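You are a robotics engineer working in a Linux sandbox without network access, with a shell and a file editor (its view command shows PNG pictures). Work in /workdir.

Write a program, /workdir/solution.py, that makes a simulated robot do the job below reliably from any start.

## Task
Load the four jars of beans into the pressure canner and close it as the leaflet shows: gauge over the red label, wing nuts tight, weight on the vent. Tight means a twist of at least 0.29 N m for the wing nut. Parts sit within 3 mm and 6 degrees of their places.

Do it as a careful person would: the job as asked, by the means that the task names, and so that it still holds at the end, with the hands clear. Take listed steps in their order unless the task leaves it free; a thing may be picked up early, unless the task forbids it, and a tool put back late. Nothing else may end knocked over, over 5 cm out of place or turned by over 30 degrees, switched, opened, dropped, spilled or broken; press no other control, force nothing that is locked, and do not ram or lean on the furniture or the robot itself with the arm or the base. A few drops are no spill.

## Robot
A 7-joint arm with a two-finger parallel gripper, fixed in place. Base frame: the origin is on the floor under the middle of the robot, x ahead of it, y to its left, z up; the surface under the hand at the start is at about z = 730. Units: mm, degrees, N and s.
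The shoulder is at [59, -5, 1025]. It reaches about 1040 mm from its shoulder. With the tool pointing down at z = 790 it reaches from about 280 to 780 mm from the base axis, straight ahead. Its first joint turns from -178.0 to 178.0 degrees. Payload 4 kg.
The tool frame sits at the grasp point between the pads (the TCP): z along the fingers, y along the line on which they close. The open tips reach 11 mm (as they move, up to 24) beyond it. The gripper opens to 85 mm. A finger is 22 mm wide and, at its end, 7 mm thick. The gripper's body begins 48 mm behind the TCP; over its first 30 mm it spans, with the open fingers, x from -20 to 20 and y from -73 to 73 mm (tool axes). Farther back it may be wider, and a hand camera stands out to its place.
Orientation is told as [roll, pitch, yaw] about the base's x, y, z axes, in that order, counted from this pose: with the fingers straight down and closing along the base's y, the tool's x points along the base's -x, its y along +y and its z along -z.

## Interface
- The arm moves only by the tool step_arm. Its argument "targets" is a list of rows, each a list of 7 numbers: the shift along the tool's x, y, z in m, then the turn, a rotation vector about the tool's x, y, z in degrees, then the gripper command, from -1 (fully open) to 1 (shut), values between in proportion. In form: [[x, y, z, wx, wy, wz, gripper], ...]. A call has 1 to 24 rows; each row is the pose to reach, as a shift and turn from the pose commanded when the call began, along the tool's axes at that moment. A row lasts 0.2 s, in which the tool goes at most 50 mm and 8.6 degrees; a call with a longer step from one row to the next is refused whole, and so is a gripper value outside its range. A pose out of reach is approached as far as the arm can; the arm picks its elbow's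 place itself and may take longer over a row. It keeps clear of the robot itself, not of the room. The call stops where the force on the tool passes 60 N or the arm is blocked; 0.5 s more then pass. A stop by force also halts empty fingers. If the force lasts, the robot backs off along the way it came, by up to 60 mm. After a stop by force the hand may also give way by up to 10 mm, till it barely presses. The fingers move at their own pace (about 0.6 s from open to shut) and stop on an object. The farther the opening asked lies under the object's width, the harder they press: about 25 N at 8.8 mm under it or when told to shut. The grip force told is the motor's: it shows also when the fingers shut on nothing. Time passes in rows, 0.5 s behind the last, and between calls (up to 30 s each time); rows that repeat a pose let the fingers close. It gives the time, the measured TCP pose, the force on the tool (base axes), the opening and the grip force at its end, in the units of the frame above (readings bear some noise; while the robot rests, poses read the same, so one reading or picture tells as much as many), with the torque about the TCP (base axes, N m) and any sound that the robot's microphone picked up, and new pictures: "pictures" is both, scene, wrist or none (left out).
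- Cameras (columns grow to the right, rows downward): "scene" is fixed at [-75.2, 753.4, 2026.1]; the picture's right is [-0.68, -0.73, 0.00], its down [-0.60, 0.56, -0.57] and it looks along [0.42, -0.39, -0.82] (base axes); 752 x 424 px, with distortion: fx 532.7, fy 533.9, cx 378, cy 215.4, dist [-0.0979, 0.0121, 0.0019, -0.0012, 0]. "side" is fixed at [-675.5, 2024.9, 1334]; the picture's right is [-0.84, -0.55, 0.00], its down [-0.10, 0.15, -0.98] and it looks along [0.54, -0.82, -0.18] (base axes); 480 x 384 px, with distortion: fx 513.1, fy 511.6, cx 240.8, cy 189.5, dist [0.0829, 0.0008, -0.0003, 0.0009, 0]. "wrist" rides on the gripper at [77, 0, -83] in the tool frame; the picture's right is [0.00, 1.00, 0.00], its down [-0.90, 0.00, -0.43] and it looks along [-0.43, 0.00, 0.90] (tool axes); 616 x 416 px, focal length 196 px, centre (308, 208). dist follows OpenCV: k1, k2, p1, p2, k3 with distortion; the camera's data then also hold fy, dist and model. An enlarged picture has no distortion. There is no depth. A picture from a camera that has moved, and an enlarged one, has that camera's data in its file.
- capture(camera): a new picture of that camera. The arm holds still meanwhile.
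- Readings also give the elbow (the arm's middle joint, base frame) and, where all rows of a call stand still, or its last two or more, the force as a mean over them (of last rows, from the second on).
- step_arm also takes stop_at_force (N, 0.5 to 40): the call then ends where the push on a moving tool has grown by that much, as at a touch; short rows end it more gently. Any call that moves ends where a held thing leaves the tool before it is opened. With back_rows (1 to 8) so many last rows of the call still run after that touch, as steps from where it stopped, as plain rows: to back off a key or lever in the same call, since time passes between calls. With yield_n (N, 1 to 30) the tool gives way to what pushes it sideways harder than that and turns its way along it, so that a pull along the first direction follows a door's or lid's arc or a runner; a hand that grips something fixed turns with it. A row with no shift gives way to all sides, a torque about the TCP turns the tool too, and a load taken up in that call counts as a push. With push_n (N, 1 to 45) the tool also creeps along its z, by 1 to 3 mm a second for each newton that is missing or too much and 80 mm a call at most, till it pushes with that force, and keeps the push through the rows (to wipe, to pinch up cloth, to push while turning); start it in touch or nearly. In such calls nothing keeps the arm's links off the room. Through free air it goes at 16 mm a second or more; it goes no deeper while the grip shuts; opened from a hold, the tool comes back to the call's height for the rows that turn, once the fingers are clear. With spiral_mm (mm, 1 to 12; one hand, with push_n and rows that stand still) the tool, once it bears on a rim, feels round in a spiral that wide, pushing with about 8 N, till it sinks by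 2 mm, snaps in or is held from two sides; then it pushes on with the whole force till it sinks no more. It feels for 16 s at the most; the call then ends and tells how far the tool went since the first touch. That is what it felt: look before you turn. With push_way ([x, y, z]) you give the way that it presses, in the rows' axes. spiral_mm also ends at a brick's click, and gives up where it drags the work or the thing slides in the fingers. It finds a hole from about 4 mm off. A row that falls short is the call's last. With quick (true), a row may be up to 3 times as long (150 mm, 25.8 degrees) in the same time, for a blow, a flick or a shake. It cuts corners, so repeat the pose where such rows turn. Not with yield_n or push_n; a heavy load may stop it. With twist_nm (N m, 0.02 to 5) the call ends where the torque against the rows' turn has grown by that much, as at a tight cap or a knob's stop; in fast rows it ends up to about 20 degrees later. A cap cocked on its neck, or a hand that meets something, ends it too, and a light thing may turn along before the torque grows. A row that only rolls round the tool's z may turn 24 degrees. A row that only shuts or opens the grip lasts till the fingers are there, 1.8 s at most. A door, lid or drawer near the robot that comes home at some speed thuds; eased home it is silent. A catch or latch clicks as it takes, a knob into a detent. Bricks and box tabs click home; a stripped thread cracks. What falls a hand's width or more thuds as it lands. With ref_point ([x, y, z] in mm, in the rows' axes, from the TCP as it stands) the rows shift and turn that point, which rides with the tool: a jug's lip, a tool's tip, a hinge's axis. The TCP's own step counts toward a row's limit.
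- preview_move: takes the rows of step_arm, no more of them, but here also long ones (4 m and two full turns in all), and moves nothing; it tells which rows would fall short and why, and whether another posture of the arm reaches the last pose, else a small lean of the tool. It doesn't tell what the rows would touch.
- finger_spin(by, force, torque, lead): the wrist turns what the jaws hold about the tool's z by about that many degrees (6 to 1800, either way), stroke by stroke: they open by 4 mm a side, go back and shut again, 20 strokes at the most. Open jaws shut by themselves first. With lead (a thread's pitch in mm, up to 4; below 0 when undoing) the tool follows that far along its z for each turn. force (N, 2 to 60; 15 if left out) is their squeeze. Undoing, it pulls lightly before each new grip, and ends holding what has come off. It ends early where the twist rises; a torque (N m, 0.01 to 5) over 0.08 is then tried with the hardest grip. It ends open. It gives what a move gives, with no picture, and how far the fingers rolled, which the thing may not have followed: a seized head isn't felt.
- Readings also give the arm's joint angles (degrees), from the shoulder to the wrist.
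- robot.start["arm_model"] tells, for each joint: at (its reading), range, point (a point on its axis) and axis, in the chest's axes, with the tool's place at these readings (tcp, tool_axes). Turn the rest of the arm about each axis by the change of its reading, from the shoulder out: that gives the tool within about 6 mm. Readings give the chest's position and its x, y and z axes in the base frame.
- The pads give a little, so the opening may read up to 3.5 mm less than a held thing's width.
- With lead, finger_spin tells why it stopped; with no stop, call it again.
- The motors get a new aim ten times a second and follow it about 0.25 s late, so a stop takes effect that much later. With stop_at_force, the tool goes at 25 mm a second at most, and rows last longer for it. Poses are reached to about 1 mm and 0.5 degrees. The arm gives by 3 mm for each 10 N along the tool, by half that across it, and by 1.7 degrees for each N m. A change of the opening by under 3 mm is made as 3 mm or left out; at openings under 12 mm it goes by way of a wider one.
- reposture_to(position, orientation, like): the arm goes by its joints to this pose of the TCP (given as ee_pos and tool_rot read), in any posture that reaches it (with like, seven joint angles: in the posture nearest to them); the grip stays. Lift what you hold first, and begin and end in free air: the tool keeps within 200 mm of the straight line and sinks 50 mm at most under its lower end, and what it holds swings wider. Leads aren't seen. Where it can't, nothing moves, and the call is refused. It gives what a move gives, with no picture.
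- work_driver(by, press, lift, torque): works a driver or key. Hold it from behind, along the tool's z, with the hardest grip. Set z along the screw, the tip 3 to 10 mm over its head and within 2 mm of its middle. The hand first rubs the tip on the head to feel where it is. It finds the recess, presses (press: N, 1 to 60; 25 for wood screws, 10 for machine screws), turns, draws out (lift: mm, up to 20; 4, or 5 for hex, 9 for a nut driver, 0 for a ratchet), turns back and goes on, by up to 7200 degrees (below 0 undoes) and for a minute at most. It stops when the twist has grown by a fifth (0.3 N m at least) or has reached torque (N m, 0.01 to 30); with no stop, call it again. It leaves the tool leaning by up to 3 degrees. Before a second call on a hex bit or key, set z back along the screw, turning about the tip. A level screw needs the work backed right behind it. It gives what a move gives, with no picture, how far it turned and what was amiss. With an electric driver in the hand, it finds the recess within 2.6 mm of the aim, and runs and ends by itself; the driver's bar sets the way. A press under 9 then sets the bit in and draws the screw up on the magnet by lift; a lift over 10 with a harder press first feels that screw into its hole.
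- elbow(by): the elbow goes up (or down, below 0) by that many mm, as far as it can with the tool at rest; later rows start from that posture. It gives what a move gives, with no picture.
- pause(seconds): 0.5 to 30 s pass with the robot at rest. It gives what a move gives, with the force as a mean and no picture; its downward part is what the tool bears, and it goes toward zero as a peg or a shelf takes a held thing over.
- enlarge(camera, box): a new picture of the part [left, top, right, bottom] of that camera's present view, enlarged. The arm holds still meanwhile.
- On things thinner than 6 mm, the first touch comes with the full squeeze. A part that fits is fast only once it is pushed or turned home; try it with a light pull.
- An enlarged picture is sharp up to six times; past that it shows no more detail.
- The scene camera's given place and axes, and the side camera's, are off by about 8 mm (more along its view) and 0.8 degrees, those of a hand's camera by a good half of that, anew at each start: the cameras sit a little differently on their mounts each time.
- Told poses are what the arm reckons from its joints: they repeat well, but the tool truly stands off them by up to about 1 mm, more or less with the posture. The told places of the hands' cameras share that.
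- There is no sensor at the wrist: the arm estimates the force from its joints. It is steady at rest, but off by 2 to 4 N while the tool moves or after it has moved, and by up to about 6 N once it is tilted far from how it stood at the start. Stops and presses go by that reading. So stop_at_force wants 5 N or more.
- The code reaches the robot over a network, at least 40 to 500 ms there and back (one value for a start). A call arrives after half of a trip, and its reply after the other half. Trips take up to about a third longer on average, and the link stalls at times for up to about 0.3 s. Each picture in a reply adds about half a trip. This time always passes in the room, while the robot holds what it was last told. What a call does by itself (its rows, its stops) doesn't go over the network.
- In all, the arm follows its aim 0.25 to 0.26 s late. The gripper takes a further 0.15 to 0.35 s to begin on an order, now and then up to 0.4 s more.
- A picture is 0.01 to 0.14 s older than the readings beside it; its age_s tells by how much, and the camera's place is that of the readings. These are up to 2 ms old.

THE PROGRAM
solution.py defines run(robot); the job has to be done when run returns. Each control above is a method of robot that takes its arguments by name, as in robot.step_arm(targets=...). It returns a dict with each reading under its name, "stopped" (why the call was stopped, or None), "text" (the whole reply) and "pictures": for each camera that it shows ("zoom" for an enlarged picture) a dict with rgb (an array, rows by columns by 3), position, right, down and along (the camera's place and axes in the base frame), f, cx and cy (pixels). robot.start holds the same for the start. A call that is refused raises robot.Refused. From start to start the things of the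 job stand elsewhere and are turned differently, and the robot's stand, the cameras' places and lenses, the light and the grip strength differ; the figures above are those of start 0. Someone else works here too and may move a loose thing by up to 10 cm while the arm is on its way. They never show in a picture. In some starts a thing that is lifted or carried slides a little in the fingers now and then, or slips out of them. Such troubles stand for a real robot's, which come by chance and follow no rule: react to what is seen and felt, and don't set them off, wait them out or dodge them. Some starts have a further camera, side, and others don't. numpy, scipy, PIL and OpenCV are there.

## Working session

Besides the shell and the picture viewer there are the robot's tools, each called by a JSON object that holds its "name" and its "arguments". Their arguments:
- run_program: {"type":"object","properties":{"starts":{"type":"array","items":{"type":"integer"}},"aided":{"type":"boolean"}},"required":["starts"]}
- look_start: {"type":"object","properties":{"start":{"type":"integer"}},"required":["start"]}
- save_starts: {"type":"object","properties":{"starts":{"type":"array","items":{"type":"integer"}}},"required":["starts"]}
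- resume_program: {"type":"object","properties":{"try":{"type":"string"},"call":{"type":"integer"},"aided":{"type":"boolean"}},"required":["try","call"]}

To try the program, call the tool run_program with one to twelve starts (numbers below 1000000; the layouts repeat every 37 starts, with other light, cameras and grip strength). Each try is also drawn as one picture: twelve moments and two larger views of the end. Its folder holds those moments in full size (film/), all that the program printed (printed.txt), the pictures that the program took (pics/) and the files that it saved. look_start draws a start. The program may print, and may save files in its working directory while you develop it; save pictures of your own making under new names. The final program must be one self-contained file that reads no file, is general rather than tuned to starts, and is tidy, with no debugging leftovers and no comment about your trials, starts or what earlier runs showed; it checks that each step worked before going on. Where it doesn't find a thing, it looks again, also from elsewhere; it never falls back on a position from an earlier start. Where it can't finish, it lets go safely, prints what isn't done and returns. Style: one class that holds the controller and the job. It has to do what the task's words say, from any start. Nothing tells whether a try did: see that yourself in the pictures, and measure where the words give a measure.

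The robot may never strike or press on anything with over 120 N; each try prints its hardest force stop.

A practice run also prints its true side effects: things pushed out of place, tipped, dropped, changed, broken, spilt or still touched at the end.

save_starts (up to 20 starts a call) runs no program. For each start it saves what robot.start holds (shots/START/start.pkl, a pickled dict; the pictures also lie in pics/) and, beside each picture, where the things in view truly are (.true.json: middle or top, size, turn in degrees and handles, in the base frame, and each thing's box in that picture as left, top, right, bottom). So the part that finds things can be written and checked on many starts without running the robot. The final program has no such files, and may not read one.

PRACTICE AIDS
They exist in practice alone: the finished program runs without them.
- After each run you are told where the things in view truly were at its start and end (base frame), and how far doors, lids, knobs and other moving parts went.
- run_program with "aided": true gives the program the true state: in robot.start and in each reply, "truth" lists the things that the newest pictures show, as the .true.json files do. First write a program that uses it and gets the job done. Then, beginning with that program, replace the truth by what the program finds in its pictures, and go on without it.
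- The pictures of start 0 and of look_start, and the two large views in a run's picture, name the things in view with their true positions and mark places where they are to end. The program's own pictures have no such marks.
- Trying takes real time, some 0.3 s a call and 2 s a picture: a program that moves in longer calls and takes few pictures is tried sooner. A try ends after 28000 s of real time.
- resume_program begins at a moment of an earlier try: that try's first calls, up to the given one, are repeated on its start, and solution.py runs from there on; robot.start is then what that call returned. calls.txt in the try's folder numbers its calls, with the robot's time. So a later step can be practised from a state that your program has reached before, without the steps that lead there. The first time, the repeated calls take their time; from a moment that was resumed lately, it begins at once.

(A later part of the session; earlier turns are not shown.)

```bash
cd /workdir && cat src/e_job.py
```

```text
    # ------------------------------------------------------- finding things

    def loose(self, kind):
        return [thing for thing in self.things if thing.kind == kind and not thing.seated]

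    def seated(self, kind):
        return [thing for thing in self.things if thing.kind == kind and thing.seated]

    def missing(self, kind):
        return MODELS[kind].count - sum(thing.kind == kind for thing in self.things)

    def close_up(self, kind, frame, margin=0.):
        return self.snap(apply(frame, MODELS[kind].middle * UP), MODELS[kind].extent + margin)

    def confirm(self, kind, frame, span=12., depth=0.):
        """The pose at which an enlarged picture shows a thing near this pose, or None."""
        view = self.close_up(kind, frame, span / 2)
        found = self.sightings(kind, view, frame, span, 2, depth)
        return found[0][1] if found and found[0][0] > SURE else None

    def outlooks(self, around=None):
        """Hand poses from which to search the table: first around a place, then all over."""
        if around is not None:
            for side in (0, 100, -100):
                yield self.viewpoint(np.r_[around[:2, 3], self.table], 450, side, 10)
        for radius, azimuths in ((520, (40, 10, 70, -20, 100, -50)), (380, (-35, -5, 25, 55, 85)),
                                 (680, (85, 55, 25, -5, -35))):
            for azimuth in azimuths:
                point = np.r_[self.shoulder[:2], self.table] + radius * toward(azimuth)
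                yield self.viewpoint(point, 470, 0, 0)

    def find_pot(self):
        """Find the pot, and from pictures all around it the camera's true seat on the hand."""
        for index, hand in enumerate(self.outlooks()):
            (self.travel if index else self.straighten)(hand)
            view = self.snap()
            found = self.sightings("pot", view, pose([*view.camera[:2, 3], self.table]), 480, 1, 14)
            if found and found[0][0] > SURE and self.calibrate(pose([*found[0][1][:2, 3], self.table])):
                front = toward(self.azimuth(self.canner().frame) + np.arange(-40, 41, 2))
                table = np.r_[self.shoulder[:2], self.table] + np.vstack([radius * front for radius in (390, 430, 470)])
                self.wood = np.median(self.tints(view, table), 0)
                return
        raise RuntimeError("the pot was not found")

    def calibrate(self, pot):
        views, places = [], []
        for side, slant, distance in ((-140, 35, 330), (-60, 15, 310), (0, 25, 290), (60, 35, 310), (140, 20, 330)):
            self.travel(self.viewpoint(apply(pot, MODELS["pot"].middle * UP), distance, side, slant, 10))
            view = self.close_up("pot", pot, 10)
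            for support, place in self.sightings("pot", view, pot, 50, 1, 21)[:1]:
                if support > SURE:
                    views.append(view)
                    places.append(place[:3, 3] - self.table * UP)
        if len(views) < 4:
            return False
        terms = np.vstack([np.hstack([-view.camera[:3, :3], np.eye(3)[:, :2]]) for view in views])
        answer = np.linalg.lstsq(terms, np.concatenate(places), rcond=None)[0]
        self.mount_error = pose(answer[:3]) @ self.mount_error
        pot = self.best_turn("pot", views[0], pose([*answer[3:], self.table]))
        rim = apply(pot, MODELS["pot"].face)
        self.white = np.median(np.vstack([self.tints(view, rim) for view in views]), 0)

        def evidence(turn):
            label = apply(turn, LABEL)
            facing = [view for view in views if (view.camera[:3, 3] - label[0]) @ turn[:3, 0] < -20]
            red = max([self.share(view, label, (.6, -.3), (2.5, .4)) for view in facing], default=0)
            return red + sum(self.support("pot", view, turn) for view in views)

        pot = max((pot @ pose(yaw=yaw) for yaw in STUDS), key=evidence)
        pot = self.fit("pot", views, pot, (30, 30, .5, 0, 0, 10), mount_slack=(5, 5, 5, .5, .5, .5))
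        if min(self.support("pot", view, pot) for view in views) < SURE:
            self.mount_error, self.white = EYE, np.zeros(2)
            return False
        self.table = pot[2, 3]
        self.things.append(SimpleNamespace(kind="pot", frame=pot, seated=True))
        return True

    def scan(self, span=480.):
        """Bring the list of loose things up to date with what the camera shows from here."""
        view = self.snap()
        under = pose([*view.camera[:2, 3], self.table])
        for kind, shape in MODELS.items():
            if len(self.seated(kind)) == shape.count:
                continue
            seen = [frame for support, frame in self.sightings(kind, view, under, span, 2 * shape.count + 2)
                    if support > .3 and self.looks_right(kind, view, frame)]
            unseen = [thing for thing in self.loose(kind) if all(apart(thing.frame, frame) > 6 for frame in seen)]
            for frame in seen:
                if any(apart(thing.frame, frame) <= 6 for thing in self.loose(kind)):
                    continue
                frame = self.confirm(kind, frame)
                if frame is None or apart(frame, self.seated("pot")[0].frame) < 120:
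                    continue
                near = [thing for thing in self.loose(kind) if apart(thing.frame, frame) < shape.circles[0][0] * 1.8]
                if not near and not self.missing(kind):
                    near = [thing for thing in unseen if apart(thing.frame, frame) < 130]
                if near:
                    min(near, key=lambda thing: apart(thing.frame, frame)).frame = frame
                elif self.missing(kind):
                    self.things.append(SimpleNamespace(kind=kind, frame=frame, seated=False))

    def survey(self, kinds, around=None):
        """Search the table until all things of these kinds are known."""
        for hand in self.outlooks(around):
            if not any(map(self.missing, kinds)):
                return
            self.travel(hand)
            self.scan()
        lacking = [kind for kind in kinds if self.missing(kind)]
        if lacking:
            raise RuntimeError("not found: " + ", ".join(lacking))

    def forget(self, thing):
        self.things = [other for other in self.things if other is not thing]

    def canner(self):
        """The part of the canner by which its place is told: the lid once that is on, else the pot."""
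        return (self.seated("lid") + self.seated("pot"))[0]

    def watch_canner(self):
        """Make sure of the canner's place; tell whether it could be seen from here."""
        base = self.canner()
        view = self.close_up(base.kind, base.frame)
        frame = self.fit(base.kind, [view], base.frame, (1, 1, 0, 0, 0, .4), spread=2.5)
        if self.support(base.kind, view, frame) < SURE:
            return False
        self.shift_canner(frame)
        return True

    def shift_canner(self, frame):
        shift = frame @ np.linalg.inv(self.canner().frame)
        for thing in self.things:
            if thing.seated:
                thing.frame = shift @ thing.frame

    def find_canner(self):
        """Look for the canner from beside it, where a held thing does not hide it."""
        base = self.canner()
        radius = np.hypot(*(base.frame[:2, 3] - self.shoulder[:2]))
        aside = np.degrees(np.arccos(np.clip((radius ** 2 + 470 ** 2 - 350 ** 2) / (2 * radius * 470), -1, 1)))
        aside *= 1 if self.azimuth(self.hand) > self.azimuth(base.frame) else -1
        for turn in (aside, -aside, .7 * aside, -.7 * aside):
            point = np.r_[self.shoulder[:2], self.table + 390] + 470 * toward(self.azimuth(base.frame) + turn)
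            self.travel(pose(point, bearing(base.frame[:3, 3] - point) + 80 * np.sign(turn)))
            for support, frame in self.sightings(base.kind, self.snap(), base.frame, 200, 2)[:1]:
                frame = self.confirm(base.kind, frame) if support > .35 else None
                if frame is not None:
                    yaw = wrap(gap(base.frame, frame)[1][2], 120)
                    print("canner", gap(base.frame, frame)[0], round(yaw, 1))
                    if apart(base.frame, frame) > 5 or abs(yaw) > 2.5:
                        self.shift_canner(pose(frame[:3, 3], split(base.frame)[1] + yaw))
                    return
        raise RuntimeError("the canner is no longer to be seen")

    # ----------------------------------------------------- taking and placing

    def strain(self, hand, opening, rise, mine):
        """How ill a hand pose suits the arm and the things around, also on the way up from it."""
        reach, bend, twist = self.posture(np.array([hand, raised(hand, rise)]))
        side = wrap(split(hand)[1] - self.azimuth(hand))
        points = apply(hand, np.vstack(hand_blocks(opening)))
        room = min([12., *(
            clearance(MODELS[thing.kind].solids, apply(np.linalg.inv(thing.frame), points), True).min()
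            for thing in self.things
            if thing is not mine and apart(thing.frame, hand) < MODELS[thing.kind].extent + 170)])
        return (3 * max(0, reach[0] - 720) + .3 * max(0, reach[1] - 715) + .3 * max(0, 290 - reach[0])
                + .5 * max(0, 18 - bend.min()) + 3 * max(0, max(abs(side), *abs(twist)) - 140)
                + max(0, abs(wrap(twist - side)).max() - 35) + abs(side) / 60
                + .25 * (12 - room) ** 2 + 20 * max(0, 2 - room))

    def plan(self, kind, seat):
        """The loose thing of a kind that is easiest to take and to seat, the grasp and its width."""
        shape = MODELS[kind]
        rolls = sorted(range(-18, 19, 3), key=abs) if kind == "lid" else (0,)
        least, best = np.inf, None

        @functools.cache
        def seating(yaw, pitch, width):
            return self.best_seat(seat, kind, self.grasp_at(shape, yaw, pitch), width)[0]

        for pitch, roll, hold, thing in itertools.product(
                sorted(range(-28, 29, 4), key=abs), rolls, shape.holds, self.loose(kind)):
            cost = (pitch / 8) ** 2 + abs(roll) * 1.5 + hold.cost
            if cost < least:
                cost += seating(hold.yaw % shape.seat_turns, pitch, hold.width)
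            if cost < least:
                grasp = self.grasp_at(shape, hold.yaw, pitch, roll)
                cost += self.strain(thing.frame @ grasp, hold.width + GAPE, 20, thing)
            if cost < least:
                least, best = cost, (thing, grasp, hold.width)
        self.cost = least
        return best

    def best_seat(self, seat, kind, grasp, width):
        """Of the turns at which a thing fits its seat, the cost of the easiest and that turned seat."""
        seats = [seat @ pose(yaw=turn) for turn in range(0, 360, MODELS[kind].seat_turns)]
        costs = [self.strain(self.canner().frame @ turned @ grasp, width + 8, 40, self.held) for turned in seats]
        return min(costs), seats[np.argmin(costs)]

    @staticmethod
    def grasp_at(shape, yaw, pitch, roll=0):
        return pose(shape.grip[0] * UP, yaw) @ pose(lean=(roll, pitch, 0)) @ pose(shape.grip[1] * UP)

    def descend(self, goal, force=7., stride=8.):
        """Go down to a hand pose, stopping at a touch; a stop counts once it comes twice in one place."""
        for _ in range(4):
            height = self.hand[2, 3]
            if self.move(goal, stride, stop_at_force=force):
                return True
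            self.check_hold()
            if height - self.hand[2, 3] < 1:
                break
        return False

    def check_hold(self):
        if self.held and self.reading["width"] < self.held.width - 8:
            raise RuntimeError("the " + self.held.kind + " slipped out of the fingers")

    def take(self, thing, grasp, width):
        """Take a thing up; tell whether it is in the hand."""
        self.set_opening(width + GAPE)
        height = max(55., self.table + 160 - (thing.frame @ grasp)[2, 3])
        self.travel(raised(thing.frame @ grasp, height))
        before = [other.frame for other in self.things]
        self.scan(220.)
        frame = self.confirm(thing.kind, thing.frame)
        if frame is None:
            self.forget(thing)
            return False
        thing.frame = frame
        if len(before) != len(self.things) or not all(
                alike(old, other.frame, 8, 15) for old, other in zip(before, self.things)):
            return False
        self.move(raised(frame @ grasp, height))
        if self.descend(frame @ grasp) and self.grip(thing, width):
            return True
        self.set_opening(width + GAPE)
        self.move(raised(self.hand, height), 15)
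        return False

    def grip(self, thing, width):
        """Shut the fingers on a thing that is seen between them, and lift it a little."""
        view = self.close_up(thing.kind, thing.frame)
        frame = self.fit(thing.kind, [view], thing.frame, spread=3.)
        if self.support(thing.kind, view, frame) < SURE or not alike(frame, thing.frame, 4, 8):
            return False
        thing.frame = frame
        thing.seeming = np.linalg.inv(frame) @ self.fit_between_pads(thing.kind, view, frame)
        print("grip", thing.kind, *gap(EYE, thing.seeming))
        if abs(self.set_opening(0) - width) > 4:
            print("width", self.reading["width"])
            return False
        thing.width = self.reading["width"]
        self.held, self.grasp = thing, np.linalg.inv(frame) @ view.hand
        self.square_up()
        self.move(raised(self.hand, 40), 6)
        self.check_hold()
        return True

    def square_up(self):
        """Allow for the pads having brought the held thing upright between them and to their middle."""
        grip = MODELS[self.held.kind].grip[0] * UP
        frame = np.linalg.inv(self.grasp)
        middle = apply(frame, grip)
        roll = np.degrees(np.arctan2(frame[1, 2], frame[2, 2]))
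        frame = pose(middle * [1, 0, 1], lean=(roll, 0, 0)) @ pose(-middle) @ frame
        self.grasp = np.linalg.inv(frame)

    def fit_between_pads(self, kind, view, frame):
        pads = view.hand @ pose(-MODELS[kind].grip[1] * UP)
        return self.fit(kind, [view], frame, (3, 1, 3, 1.5, 4, 4), pads, spread=4.)

    def watch_held(self):
        """Measure how the held thing sits in the hand; tell whether it could be seen."""
        thing = self.held
        view = self.close_up(thing.kind, thing.frame)
        frame = self.fit_between_pads(thing.kind, view, view.hand @ np.linalg.inv(self.grasp) @ thing.seeming)
        support = self.support(thing.kind, view, frame)
        frame = frame @ np.linalg.inv(thing.seeming)
        print("held", thing.kind, round(support, 2), *gap(view.hand @ np.linalg.inv(self.grasp), frame), self.versus(thing.kind, frame))
        if support < SURE:
            return False
        thing.frame, self.grasp = frame, np.linalg.inv(frame) @ view.hand
        return True

    def hover(self, kind, seat):
        """How far over its seat a thing is held while the canner is looked at."""
        return max(MODELS[kind].guide + 23, self.table + 180 - (self.canner().frame @ seat)[2, 3])

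    def aim(self, kind, seat, grasp):
        """Bring the hand over a seat, and measure the canner's place from there."""
        for _ in range(3):
            self.travel(raised(self.canner().frame @ seat @ grasp, self.hover(kind, seat)))
            self.check_hold()
            if self.watch_canner():
                return
            print("canner not seen")
            self.find_canner()
        raise RuntimeError("the canner could not be measured")

    def seat_held(self, seat):
        """Lower the held thing onto its seat, a pose relative to the canner; tell whether it sits."""
        thing, shape = self.held, MODELS[self.held.kind]
        self.watch_held()
        seat = self.best_seat(seat, thing.kind, self.grasp, thing.width)[1]

        def over(height):
            return raised(self.canner().frame @ seat @ self.grasp, height)

        entry = shape.guide + 8
        for attempt in range(4):
            if shape.wide:
                self.find_canner()
                self.travel(over(self.hover(thing.kind, seat)))
            else:
                self.aim(thing.kind, seat, self.grasp)
            self.check_hold()
            self.watch_held()
            self.move(over(self.hover(thing.kind, seat)), 10)
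            if self.descend(over(entry)):
                self.watch_held()
                self.move(over(entry), 5)
                self.descend(over(-4), stride=2.5 if shape.guide < 40 else 8.)
            left = gap(self.canner().frame @ seat, thing.frame)
            print("seat", thing.kind, attempt, *left, self.reading["ft_force"])
            if left[0][2] < 3:
                return True
            if abs(left[0][2] - shape.guide) < 5:
                down = self.hand[2, :3] * [-1, 1, 1]
                self.note(self.robot.step_arm(targets=[[0, 0, 0, 0, 0, 0, 1]] * 8, push_n=9, spiral_mm=4,
                                              push_way=down.tolist(), pictures="none"))
                left = gap(self.canner().frame @ seat, thing.frame)
                print("spiral", *left, self.reading["ft_force"], self.reading["text"].split("\n")[-1])
                if left[0][2] < 3:
                    return True
        return False

    def let_go(self):
        thing, self.held = self.held, None
        self.set_opening(self.reading["width"] + (7 if thing.kind == "jar" else 12))
        return thing

    def bring(self, kind, seat):
        """Bring a thing of this kind to its seat and leave it there."""
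        for attempt in range(8):
            if not self.loose(kind):
                self.survey([kind])
            thing, grasp, width = self.plan(kind, seat)
            if MODELS[kind].wide and not attempt:
                self.aim(kind, self.best_seat(seat, kind, grasp, width)[1], grasp)
            print("plan", kind, round(self.cost, 1), split(grasp)[1:], thing.frame[:3, 3])
            if self.take(thing, grasp, width):
                break
        else:
            raise RuntimeError("a " + kind + " could not be taken")
        if not self.seat_held(seat):
            raise RuntimeError("the " + kind + " would not go onto its seat")
        wanted = self.canner().frame @ seat
        self.let_go()
        yaw = split(thing.frame)[1]
        if MODELS[kind].seat_turns > 15:
            yaw -= wrap(yaw - split(wanted)[1], MODELS[kind].seat_turns)
        thing.frame = pose(wanted[:3, 3], yaw)
        self.move(raised(self.hand, 60), 12)
        frame = self.confirm(kind, thing.frame)
        print("placed", kind, None if frame is None else (*gap(thing.frame, frame), self.versus(kind, frame)))
        if frame is not None:
            thing.frame = frame
        thing.seated = True
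        return thing

    # ------------------------------------------------------------ wing nuts

    def twist_felt(self):
        """The torque with which the work resists a tightening turn of the hand."""
        return float(np.array(self.reading["ft_torque"]) @ self.hand[:3, 2])

    def roll(self, angle, step=7.5, **guard):
        """Turn the hand about its own axis; below zero tightens."""
        count = int(np.ceil(abs(angle) / step))
        return self.follow([self.hand @ pose(yaw=angle * (index + 1) / count) for index in range(count)], **guard)

    def tighten(self, nut):
        """Run a wing nut down and tighten it, with the half open fingers astride its wings as a fork."""
        self.set_opening(FORK_OPENING)
        length = finger_tip(FORK_OPENING)
        lid = self.canner()
        idle = []
        for stroke in range(20):
            azimuth = self.azimuth(nut.frame)
            tips = apply(nut.frame, FORK_HEIGHT * UP)
            lean = split(self.within_reach(pose(tips + (length + 30) * UP, azimuth), tips + 26 * UP))[2]
            side = wrap(split(nut.frame)[1] - azimuth - 50, 180) + 50

            def fork(side, height=0.):
                return pose(tips + height * UP, azimuth + side, lean) @ pose(length * UP)

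            (self.move if stroke else self.travel)(fork(side, 24))
            idle.append(self.twist_felt())
            view = self.close_up("nut", nut.frame)
            frame = self.fit("nut", [view], nut.frame, (0, 0, 1, 0, 0, 15), spread=3.)
            print("stroke", stroke, round(self.support("nut", view, frame), 2), *gap(nut.frame, frame), round(gap(lid.frame, frame)[0][2], 1), np.linalg.norm(lean).round(1), self.reading["joint angles"])
            if self.support("nut", view, frame) > SURE:
                nut.frame = frame
            if not self.descend(fork(side), stride=4.):
                print("fork stopped", gap(fork(side), self.hand))
            idle.append(self.twist_felt())
            while True:
                left = FORK_END - side - wrap(split(self.hand)[1] - azimuth - side + 120) + 120
                if left > -1 or self.roll(left, twist_nm=.45):
                    break
                felt = []
                while len(felt) < 6 or max(felt[-2:]) > .25 and len(felt) < 20:
                    self.roll(-2.5)
                    felt.append(self.twist_felt() - np.median(idle))
                    if len(felt) > 1 and min(felt[-2:]) > .55:
                        print("tight", np.array(felt).round(2), np.median(idle), self.reading["ft_force"])
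                        self.roll(15)
                        self.move(raised(self.hand, 40), 8)
                        return
                print("false stop", np.array(felt).round(2))
            nut.frame = pose(nut.frame[:3, 3] - (side - FORK_END - FORK_LAG) / 360 * 1.25 * UP, azimuth + FORK_END + FORK_LAG)
            nut.frame[2, 3] = max(nut.frame[2, 3], lid.frame[2, 3] + 14.4)
            self.move(fork(FORK_END + 20, 24), 8)
        raise RuntimeError("a wing nut did not come tight")

    # -------------------------------------------------------------- the job

    def work(self):
        self.find_pot()
        self.survey(list(MODELS))
        rack = self.bring("rack", pose(6 * UP, 45.))
        rings = [np.linalg.inv(self.canner().frame) @ rack.frame @ pose(60 * toward(at) + 8 * UP, at)
                 for at in (0., 90., 180., 270.)]
        for seat in sorted(rings, key=lambda seat: -apart(self.canner().frame @ seat, pose(self.shoulder))):
            self.bring("jar", seat)
        self.bring("lid", pose(138 * UP))
        for at in STUDS:
            self.tighten(self.bring("nut", pose(STUD_CIRCLE * toward(at) + 23 * UP)))
        self.bring("weight", pose([VENT, 0, 35]))
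```

```bash
cd /workdir && cat src/dev_run.py mkres.py tmp/h.py tmp/shp.py
```

```text
import json, traceback
np.set_printoptions(precision=1, suppress=True, linewidth=200)
KIND = {'canner pot': 'pot', 'canner lid': 'lid', 'jar rack': 'rack', 'bean jar': 'jar', 'wing nut': 'nut', 'vent weight': 'weight'}
MID = dict(pot=(17, 83.5), lid=(16.5, 38), rack=(0, 62), jar=(0, 52), nut=(0, 12), weight=(0, 20))
class Spy:
    def __init__(self, robot): self._r = robot; self.truth = []; self.n = 0; self.pics = 0
    def __getattr__(self, name):
        a = getattr(self._r, name)
        if name in ('start', 'Refused'): return a
        def f(*p, **k):
            self.n += 1
            r = a(*p, **k)
            if name in ('capture', 'enlarge'): self.pics += 1; self.truth = [t for t in r.get('truth', []) if t['name'] in KIND]
            return r
        return f
class Dev(Canner):
    log = []
    def versus(self, kind, frame):
        p = apply(frame, [MID[kind][0], 0, MID[kind][1]])
        T = [t for t in self.robot.truth if KIND[t['name']] == kind]
        if not T: return ''
        t = min(T, key=lambda t: np.linalg.norm(t['centre'] - p))
        return 'true%s tilt %s/%.0f' % (t['centre'] - p, t['tilt'], np.linalg.norm(split(frame)[2]))
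    def make_view(self, picture, opening):
        import sys
        f = sys._getframe(); names = []
        while f and len(names) < 7:
            names.append(f.f_code.co_name); f = f.f_back
        self.log.append(dict(tag=' '.join(n for n in names if n not in ('make_view', 'snap', 'work', 'run', '<module>')), opening=opening, truth=self.robot.truth, clock=self.reading['clock'], call=self.robot.n, pic=self.robot.pics,
                             mount_error=self.mount_error.tolist(), white=self.white.tolist(), wood=self.wood.tolist(), table=self.table, mount=self.mount.tolist(), offsets=np.array(self.offsets[-9:]).tolist(),
                             things=[dict(kind=t.kind, frame=t.frame.tolist(), seated=t.seated, held=t is self.held) for t in self.things]))
        return super().make_view(picture, opening)
    def let_go(self):
        t = self.held
        self.robot.capture(camera='wrist'); a = self.versus(t.kind, t.frame)
        super().let_go()
        self.robot.capture(camera='wrist'); print('release', a, self.versus(t.kind, t.frame))
        return t
    def note(self, reply):
        ok = super().note(reply)
        if reply['stopped'] and 'force on the tool changed' not in reply['stopped'] and 'torque grew' not in reply['stopped']: print('  STOP', reply['clock'], reply['stopped'])
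        for l in reply['text'].split('\n'):
            if 'sound' in l or 'heard' in l: print('  SOUND', reply['clock'], l)
        return ok
def run(robot):
    import builtins
    lines = []
    globals()['print'] = lambda *a: lines.append('%4d %s' % (c.robot.n, ' '.join(map(str, a))))
    c = Dev.__new__(Dev); c.log = []; c.__init__(Spy(robot))
    try: c.work(); end = 'DONE'
    except RuntimeError as e: end = 'FAILED %s' % e
    except Exception: end = traceback.format_exc()
    if c.log: c.log[-1]['total'] = c.robot.pics
    json.dump(c.log, open('log.json', 'w'))
    open('dev.txt', 'w').write('\n'.join(lines + [end, '']))
    builtins.print(end, c.reading['clock'])
"usage: mkres.py run call body.py -> solution.py that resumes with the state logged at/before that call"
import sys, json, glob, subprocess, pickle
run, call, body = sys.argv[1], int(sys.argv[2]), sys.argv[3]
d = glob.glob('/workdir/runs/%s*' % run)[0]
log = json.load(open(d + '/log.json'))
l = dict([l for l in log if l['call'] <= call][-1]); l['truth'] = []
w = json.load(open(d + '/pics/000_wrist.json'))
s = pickle.load(open('/workdir/shots/0/start.pkl', 'rb'))
dev = open('/workdir/src/dev_run.py').read()
dev = dev.replace("c = Dev.__new__(Dev); c.log = []; c.__init__(Spy(robot))", "c = resumed(robot)").replace("c.work()", "experiment(c)")
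dev += '''
STATE = json.loads(%r)
def resumed(robot):
    c = Dev.__new__(Dev); c.log = []; c.robot = Spy(robot); c.reading = {}; c.held = None; c.grasp = EYE; c.offsets = STATE.get("offsets", [[.65,.6,-.7]])
    c.note(robot.start); S = STATE
    robot.start.setdefault('pictures', {})
    robot.start['pictures']['wrist'] = dict(rgb=np.zeros((416, 616, 3)), f=%r, cx=%r, cy=%r)
    c.shoulder = np.array([59., -5, 1025]); c.table = S['table']
    for k in ('mount', 'mount_error', 'white', 'wood'): setattr(c, k, np.array(S[k]))
    if 'offsets' not in S:
        m = c.mount.copy(); c.mount[:3,3] = CAMERA_PLACE
    c.things = [SimpleNamespace(kind=t['kind'], frame=np.array(t['frame']), seated=t['seated'], seeming=EYE, width=c.reading['width']) for t in S['things']]
    c.opening = c.reading['width']
    for t, a in zip(c.things, S['things']):
        if a['held']: c.held = t; c.grasp = np.linalg.inv(t.frame) @ c.hand; c.opening = 0
    return c
''' % (json.dumps(l), w['f'], w['cx'], w['cy'])
open('/workdir/src/dev_tmp.py', 'w').write(dev + open(body).read())
subprocess.run(['sh', '/workdir/mk.sh', 'dev_tmp'])
"offline harness"
import sys, json, glob, pickle, os, numpy as np, cv2
sys.path.insert(0,'/workdir')
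from mont import mont
SRC=''.join(open('/workdir/src/'+f).read() for f in ('a_head.py','b_models.py','b2_things.py','c_arm.py','d_sight.py','e_job.py') if os.path.exists('/workdir/src/'+f))
exec(SRC)
np.set_printoptions(precision=2, suppress=True, linewidth=200)
KIND = {'canner pot': 'pot', 'canner lid': 'lid', 'jar rack': 'rack', 'bean jar': 'jar', 'wing nut': 'nut', 'vent weight': 'weight'}
def true_pose(t):
    k = KIND[t['name']]; c = np.array([*t['centre'][:2], t['foot_top_z'][0]]); y = t['yaw']
    if k == 'pot': y += 90; c -= 17 * toward(y)
    if k == 'lid': y += 90; c -= 16.5 * toward(y)
    if k == 'rack': y += 45
    return k, pose(c, y)
def pic(f):
    d=json.load(open(f.replace('.png','.json'))); d['rgb']=cv2.imread(f)[...,::-1].copy(); return d
class Rob: pass
def load(run,only=None,OFF=0):
    s=int(run.rstrip('/').split('start')[-1]); r=Rob()
    r.start=pickle.load(open(f'/workdir/shots/{s%37}/start.pkl','rb'))
    c=Canner(r); log=json.load(open(run+'/log.json')); c.mount=np.array(log[0].get('mount',c.mount))
    files=[f for f in sorted(glob.glob(run+'/pics/*.png'),key=lambda f:int(os.path.basename(f).split('_')[0])) if not os.path.basename(f).startswith('000')]
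    V=[];T=[]
    if 'pic' in log[0]: files=[files[len(files)-log[-1]['total']+l['pic']-1] for l in log]
    elif 'call' in log[0]:
        calls=[l.split() for l in open(run+'/calls.txt') if l[0].isdigit()]
        P=[int(w[0]) for w in calls if w[-1] in ('capture','enlarge')]
        off=OFF
        P=P[len(P)-len(files):]
        byn=dict(zip(P,files)); files=[byn[l['call']+off] for l in log]
    for f,l in zip(files,log):
        if only and not only(l): continue
        v=c.make_view(pic(f),l['opening']); v.tag=l['tag']; v.file=f; v.truth=[true_pose(t) for t in l['truth'] if t['name'] in KIND]; v.log=l; V.append(v)
        for k,P in v.truth:
            if not any(k==kk and apart(P,Q)<3 for kk,Q in T): T.append((k,P))
    return c,V,T
RUNS=sorted(glob.glob('/workdir/runs/01[45]_start*'))
def draw(c,v,pts,im=None,col=(0,255,0),k=2):
    im=cv2.resize(v.rgb[...,::-1],None,fx=k,fy=k,interpolation=cv2.INTER_CUBIC) if im is None else im
    for u in (c.project(v,pts)+.5)*k-.5:
        if abs(u).max()<5000: cv2.circle(im,tuple(int(round(a)) for a in u),1,col,-1)
    return im
def ortho(c,v,frame,z,half,res):
    t=np.arange(-half,half,res)+res/2; X,Y=np.meshgrid(t,-t)
    uv=c.project(v,apply(frame,np.stack([X,Y,z+0*X],-1))).astype(np.float32)
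    return cv2.remap(v.rgb[...,::-1],uv[...,0],uv[...,1],cv2.INTER_CUBIC)
def at(c,v):
    l=v.log; c.mount_error=np.array(l['mount_error']); c.white=np.array(l['white']); c.wood=np.array(l['wood']); c.table=l['table']
    c.things=[SimpleNamespace(kind=t['kind'],frame=np.array(t['frame']),seated=t['seated']) for t in l['things']]
    c.held=next((a for a,t in zip(c.things,l['things']) if t['held']),None)
def overlay(c,v,k=1.5):
    at(c,v); im=cv2.resize(v.rgb[...,::-1],None,fx=k,fy=k,interpolation=cv2.INTER_CUBIC)
    for t in c.things: draw(c,v,apply(t.frame,c.visible(t.kind,v,t.frame)[:,:3]),im,k=k,col=(0,255,0) if t is not c.held else (255,0,255))
    return im
def lastrun(s,n=None): return sorted(glob.glob('/workdir/runs/%s_start%d'%('*' if n is None else '%03d'%n,s)))[-1]
"parametric shape refinement"
from h import *
def refine(c,items,build,p0,names,iters=(1.2,.8,.5,.4,.3),prior=1.):
    "items: (view, frame); build(p)->(solids, edges)"
    p=np.array(p0,float); n=len(p); fr=[F.copy() for v,F in items]
    for w in iters:
        S,E=build(p); E=np.vstack(E); idx=np.arange(len(E))
        dE=[(np.vstack(build(p+.01*e)[1])[:,:3]-E[:,:3])/.01 if len(np.vstack(build(p+.01*e)[1]))==len(E) else -(np.vstack(build(p-.01*e)[1])[:,:3]-E[:,:3])/.01 for e in np.eye(n)]
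        MODELS['x']=SimpleNamespace(solids=S,edges=np.c_[E,idx],middle=15,extent=45)
        H=np.eye(n)/prior**2; g=(p-p0)/prior**2; keep=[]; rr=[]
        for i,(v,F0) in enumerate(items):
            at(c,v); c.things=[]; F=fr[i]; Ev=c.visible('x',v,F); sc=c.scale(v,'x',F)
            pts,pix,nor=c.match(v,Ev,F,max(1.5,w*sc)); ii=np.array([Ev[np.argmin(np.linalg.norm(Ev[:,:3]-q,axis=1)),10] for q in pts]).astype(int)
            f=lambda P,G=F:((c.project(v,apply(G,P))-pix)*nor).sum(1)/sc
            r=f(pts); J=np.array([(f(pts+.01*d[ii])-r)/.01 for d in dE]+[(f(pts,F@d)-r)/.01 for d in (pose((.01,0,0)),pose((0,.01,0)),pose((0,0,.01)),pose(yaw=.01))]).T
            W=1/.2/np.sqrt(1+(r/(w/3))**2)*np.sqrt(min(1,40/len(r))); J=J*W[:,None]; A=J.T@J; b=J.T@(r*W)
            d0=np.r_[gap(F0,F)[0],gap(F0,F)[1][2]]; Pr=np.diag([1/.4**2]*3+[1/3**2]); A[n:,n:]+=Pr; b[n:]+=Pr@d0
            K=np.linalg.inv(A[n:,n:]); H+=A[:n,:n]-A[:n,n:]@K@A[n:,:n]; g+=b[:n]-A[:n,n:]@K@b[n:]; keep.append((K,A[n:,:n],b[n:])); rr.append(np.median(abs(r)))
        x=-np.linalg.solve(H,g); p=p+x
        for i,(K,B,b) in enumerate(keep): d=-K@(b+B@x); fr[i]=fr[i]@pose(d[:3],d[3])
    print(' '.join('%s=%.2f(%.2f)'%t for t in zip(names,p,np.sqrt(np.diag(np.linalg.inv(H))))), 'res',np.round(rr,2)); print('  shifts',np.mean([gap(F0,F)[0] for (v,F0),F in zip(items,fr)],0))
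    ims=[]
    for (v,_),F in zip(items,fr):
        at(c,v); c.things=[]; u=c.project(v,apply(F,[0,0,15])); s=6/c.scale(v,'x',F)
        im=cv2.warpAffine(v.rgb[...,::-1],np.array([[s,0,180-u[0]*s],[0,s,180-u[1]*s]]),(360,360),flags=cv2.INTER_CUBIC)
        for q in (c.project(v,apply(F,c.visible('x',v,F)[:,:3]))-u)*s+180: cv2.circle(im,tuple(np.round(q).astype(int)),1,(0,255,0),-1)
        ims.append(im)
    return ims
def show(ims,n=5):
    while len(ims)%n: ims.append(ims[0]*0)
    cv2.imwrite('a.png',np.vstack([np.hstack(ims[i:i+n]) for i in range(0,len(ims),n)]))
def nut(p):
    R,H,h,x0,z0,x1,z1,x2,z2,z3,t=p
    wing=slab([(11.7,z0),(x0,z0+.01),(x1,z1),(x2,z2),(7.5,z3)],t,2)
    S=[solid(0,17.3,11.4)]+[solid(b,tp,out=o,at=a,length=l,width=6) for a in (0,180) for b,tp,o,l in ((6,18.5,15,8),(10,21,20.5,5))]
    return S,[lathe([(0,0),(R,0),(R,H),(0,H)],3),ring(h,18,20),wing,put(pose(yaw=180.),wing)]
def weight(p):
    R,H,r,T,a,b=p
    return [solid(0,24,15.5),solid(24,37,10.6)],[lathe([(0,0),(R,0),(R,H-a),(R-.3*a,H-.3*a),(R-a,H),(r,H),(r,T-b),(r-.3*b,T-.3*b),(r-b,T),(0,T)],3)]
def stud(p):
    r,T,R,ch,h,z,B=p
    return [solid(0,z-.5,B-.3,wall=B-h-.6),solid(0,T-ch-.3,R-.3)],[ring(r,T,16),lathe([(R,z),(R,T-ch),(r,T)],2),ring(h,z,20),lathe([(B,z-7),(B,z-.3),(0,z-.3)],30)]
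def vent(p):
    r,T,R,ch,hx,z,yaw=p
    return [solid(0,z-.3,hx-.5),solid(0,T-ch-.3,R-.3)],[ring(r,T,16),lathe([(R,z),(R,T-ch),(r,T)],2)]+[put(pose(yaw=yaw+60*k),edge_rows(stations((hx,-3.5,z),(hx,3.5,z),1.7),toward(0.),UP)) for k in range(6)]
if __name__=='__main__':
    c,V,T=load(lastrun(0,25)); at(c,V[0]); lid=[t for t in c.things if t.kind=='lid'][0].frame
    N=max(c.loose('nut'), key=lambda t: t.frame[0, 3] - t.frame[1, 3]).frame; Wt=c.loose('weight')[0].frame
    G=lambda k:[v for v in V if v.tag==k]
    N=c.fit('nut',G('nut'),N); Wt=c.fit('weight',G('weight'),Wt)
    _,V2,_=load(lastrun(0,24),lambda l:l['call']<46,256); at(c,V[0]); 
    H=[v for v in V2 if v.log['call'] in (11,14)]; NH=[min([np.array(t['frame']) for t in v.log['things'] if t['kind']=='nut'],key=lambda F:apart(F,v.hand)) for v in H]
    ims=refine(c,[(v,N) for v in G('nut')]+list(zip(H,NH)),nut,[11.7,17.6,4.2,19.5,5,23.7,10,23.7,23.7,18,7],'R H hole x0 z0 x1 z1 x2 z2 z3 t'.split())[:5]
    ims+=refine(c,[(v,Wt) for v in G('weight')],weight,[16,26,11,40,2,3],'R H r T a b'.split())[1:3]
    ims+=refine(c,[(v,lid@pose(133*toward(240.))) for v in G('stud')]+[(v,lid@pose((133,0,0))) for v in V2 if v.log['call'] in (34,36,42)],stud,[2.7,29,4,1.3,4.8,14.5,13.8],'r T R ch h z B'.split())[:5]
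    ims+=refine(c,[(v,lid@pose((VENT,0,20))) for v in G('vent')],vent,[2.5,32,4,1.5,7,10,0],'r T R ch hx z yaw'.split())[:3]
    show(ims)
```

```bash
cd /workdir && cat tmp/e1.py tmp/e2.py tmp/e3.py && sed -i 's/\[16,26,11,40,2,3\]/[16.03,25.73,11.02,39.63,1.93,2.91]/' tmp/shp.py && cd tmp && time python3 shp.py
```

```text
def experiment(c):
    nut = c.held; lid = c.canner().frame
    seat = pose(apply(lid, [133, 0, 23]), split(nut.frame)[1])
    for dx, dy in [(0,0),(0,0),(.5,0),(-.5,0),(0,.5),(0,-.5),(1.,0),(-1.,0),(0,1.),(0,-1.),(.7,.7),(.7,-.7),(-.7,.7),(-.7,-.7),(0,0),(0,1.5),(0,-1.5),(1.5,0),(-1.5,0)]:
        c.move(raised(c.hand, 12), 4)
        c.watch_held()
        c.move(seat @ pose((dx, dy, 9)) @ c.grasp, 4)
        a = gap(seat, nut.frame)[0]
        ok = c.move(seat @ pose((dx, dy, 0)) @ c.grasp, 1.5, stop_at_force=5)
        c.robot.capture(camera='wrist')
        print('TRY', dx, dy, ok, a, gap(seat, nut.frame)[0], c.reading['ft_force'], c.versus('nut', nut.frame))
def experiment(c):
    for t in c.things:
        if t.kind == 'lid': t.seated = True
    for t in c.things: t.frame = pose((.65,.6,0)) @ t.frame if False else t.frame
    MODELS['nut'].grip = (9.5, 17.5)
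    seat = pose([133, 0, 23])
    nut, grasp, width = c.plan('nut', seat)
    for i in range(3):
        if c.take(nut, grasp, width): break
    c.watch_held()
    seat = c.best_seat(seat, 'nut', c.grasp, width)[1]
    c.aim('nut', seat, c.grasp)
    seat = c.canner().frame @ seat
    for sh in ((-30,0,20),(-30,0,14),(0,25,16),(0,-25,16),(-45,0,16)):
        c.move(seat @ pose(sh) @ c.grasp, 8)
        c.snap(apply(seat, [0,0,-2]), 20)
    for dx, dy in [(0,0),(0,0),(.8,0),(-.8,0),(0,.8),(0,-.8),(1.5,0),(-1.5,0),(0,1.5),(0,-1.5),(0,2.2),(0,-2.2),(2.2,0),(-2.2,0),(0,0)]:
        c.move(seat @ pose((dx, dy, 14)) @ c.grasp, 4)
        c.watch_held()
        c.move(seat @ pose((dx, dy, 9)) @ c.grasp, 4)
        a = gap(seat, nut.frame)[0]
        ok = c.move(seat @ pose((dx, dy, -1)) @ c.grasp, 1.5, stop_at_force=11)
        c.robot.capture(camera='wrist')
        print('TRY', dx, dy, ok, a, gap(seat, nut.frame)[0], c.reading['ft_force'], c.versus('nut', nut.frame))
        c.move(raised(c.hand, 10), 4)
def experiment(c):
    lid = [t for t in c.things if t.kind == 'lid'][0]; lid.seated = True
    c.set_opening(85)
    nut = max(c.loose('nut'), key=lambda t: t.frame[0, 3] - t.frame[1, 3]); w = c.loose('weight')[0]
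    for name, p, R, views in (('nut', apply(nut.frame, [0,0,12]), 28, [(bearing(nut.frame[:3,1]), 55), (bearing(-nut.frame[:3,1]), 55), (bearing(-nut.frame[:3,0]), 50), (0, 20), (-100, 30)]),
                    ('weight', apply(w.frame, [0,0,20]), 28, [(-60, 55), (0, 50), (-130, 45), (0, 15)]),
                    ('stud', apply(lid.frame, [*(133*toward(240.))[:2],22]), 25, [(-40, 55), (-140, 55), (-90, 30), (60, 20)]),
                    ('vent', apply(lid.frame, [VENT,0,40]), 25, [(-70, 55), (70, 55), (0, 35), (-130, 25)])):
        for b, slant in views:
            h = c.viewpoint(p, 190, wrap(b - bearing(p - c.shoulder)), slant, 22)
            if abs(wrap(split(h)[1] - c.azimuth(h))) > 150 or h[2,3] < 775: print('skip', name, b); continue
            c.travel(h); c.snap(p, R); c.log[-1]['tag'] = name
R=11.79(0.05) H=17.40(0.12) hole=4.25(0.04) x0=19.05(0.28) z0=4.93(0.19) x1=23.57(0.15) z1=10.31(0.34) x2=23.73(0.09) z2=23.17(0.14) z3=17.17(0.24) t=7.46(0.08) res [0.07 0.14 0.1  0.06 0.08 0.07]
  shifts [ 0.07  0.19 -0.06]
R=16.03(0.05) H=26.96(0.48) r=10.92(0.05) T=39.90(0.28) a=1.93(0.59) b=2.53(0.47) res [0.08 0.07 0.09 0.06]
  shifts [-0.09  0.   -0.02]
r=2.71(0.05) T=28.63(0.27) R=3.70(0.06) ch=1.27(0.20) h=4.74(0.08) z=14.37(0.31) B=13.95(0.10) res [0.19 0.06 0.16 0.1  0.18 0.17 0.14]
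  shifts [ 0.14  0.14 -0.01]
r=2.81(0.08) T=32.56(0.30) R=3.94(0.04) ch=1.66(0.32) hx=7.17(0.06) z=10.09(0.32) yaw=0.02(0.92) res [0.15 0.2  0.14 0.13]
  shifts [0.4  0.24 0.03]
real	0m2.388s
user	0m2.240s
sys	0m0.239s
```

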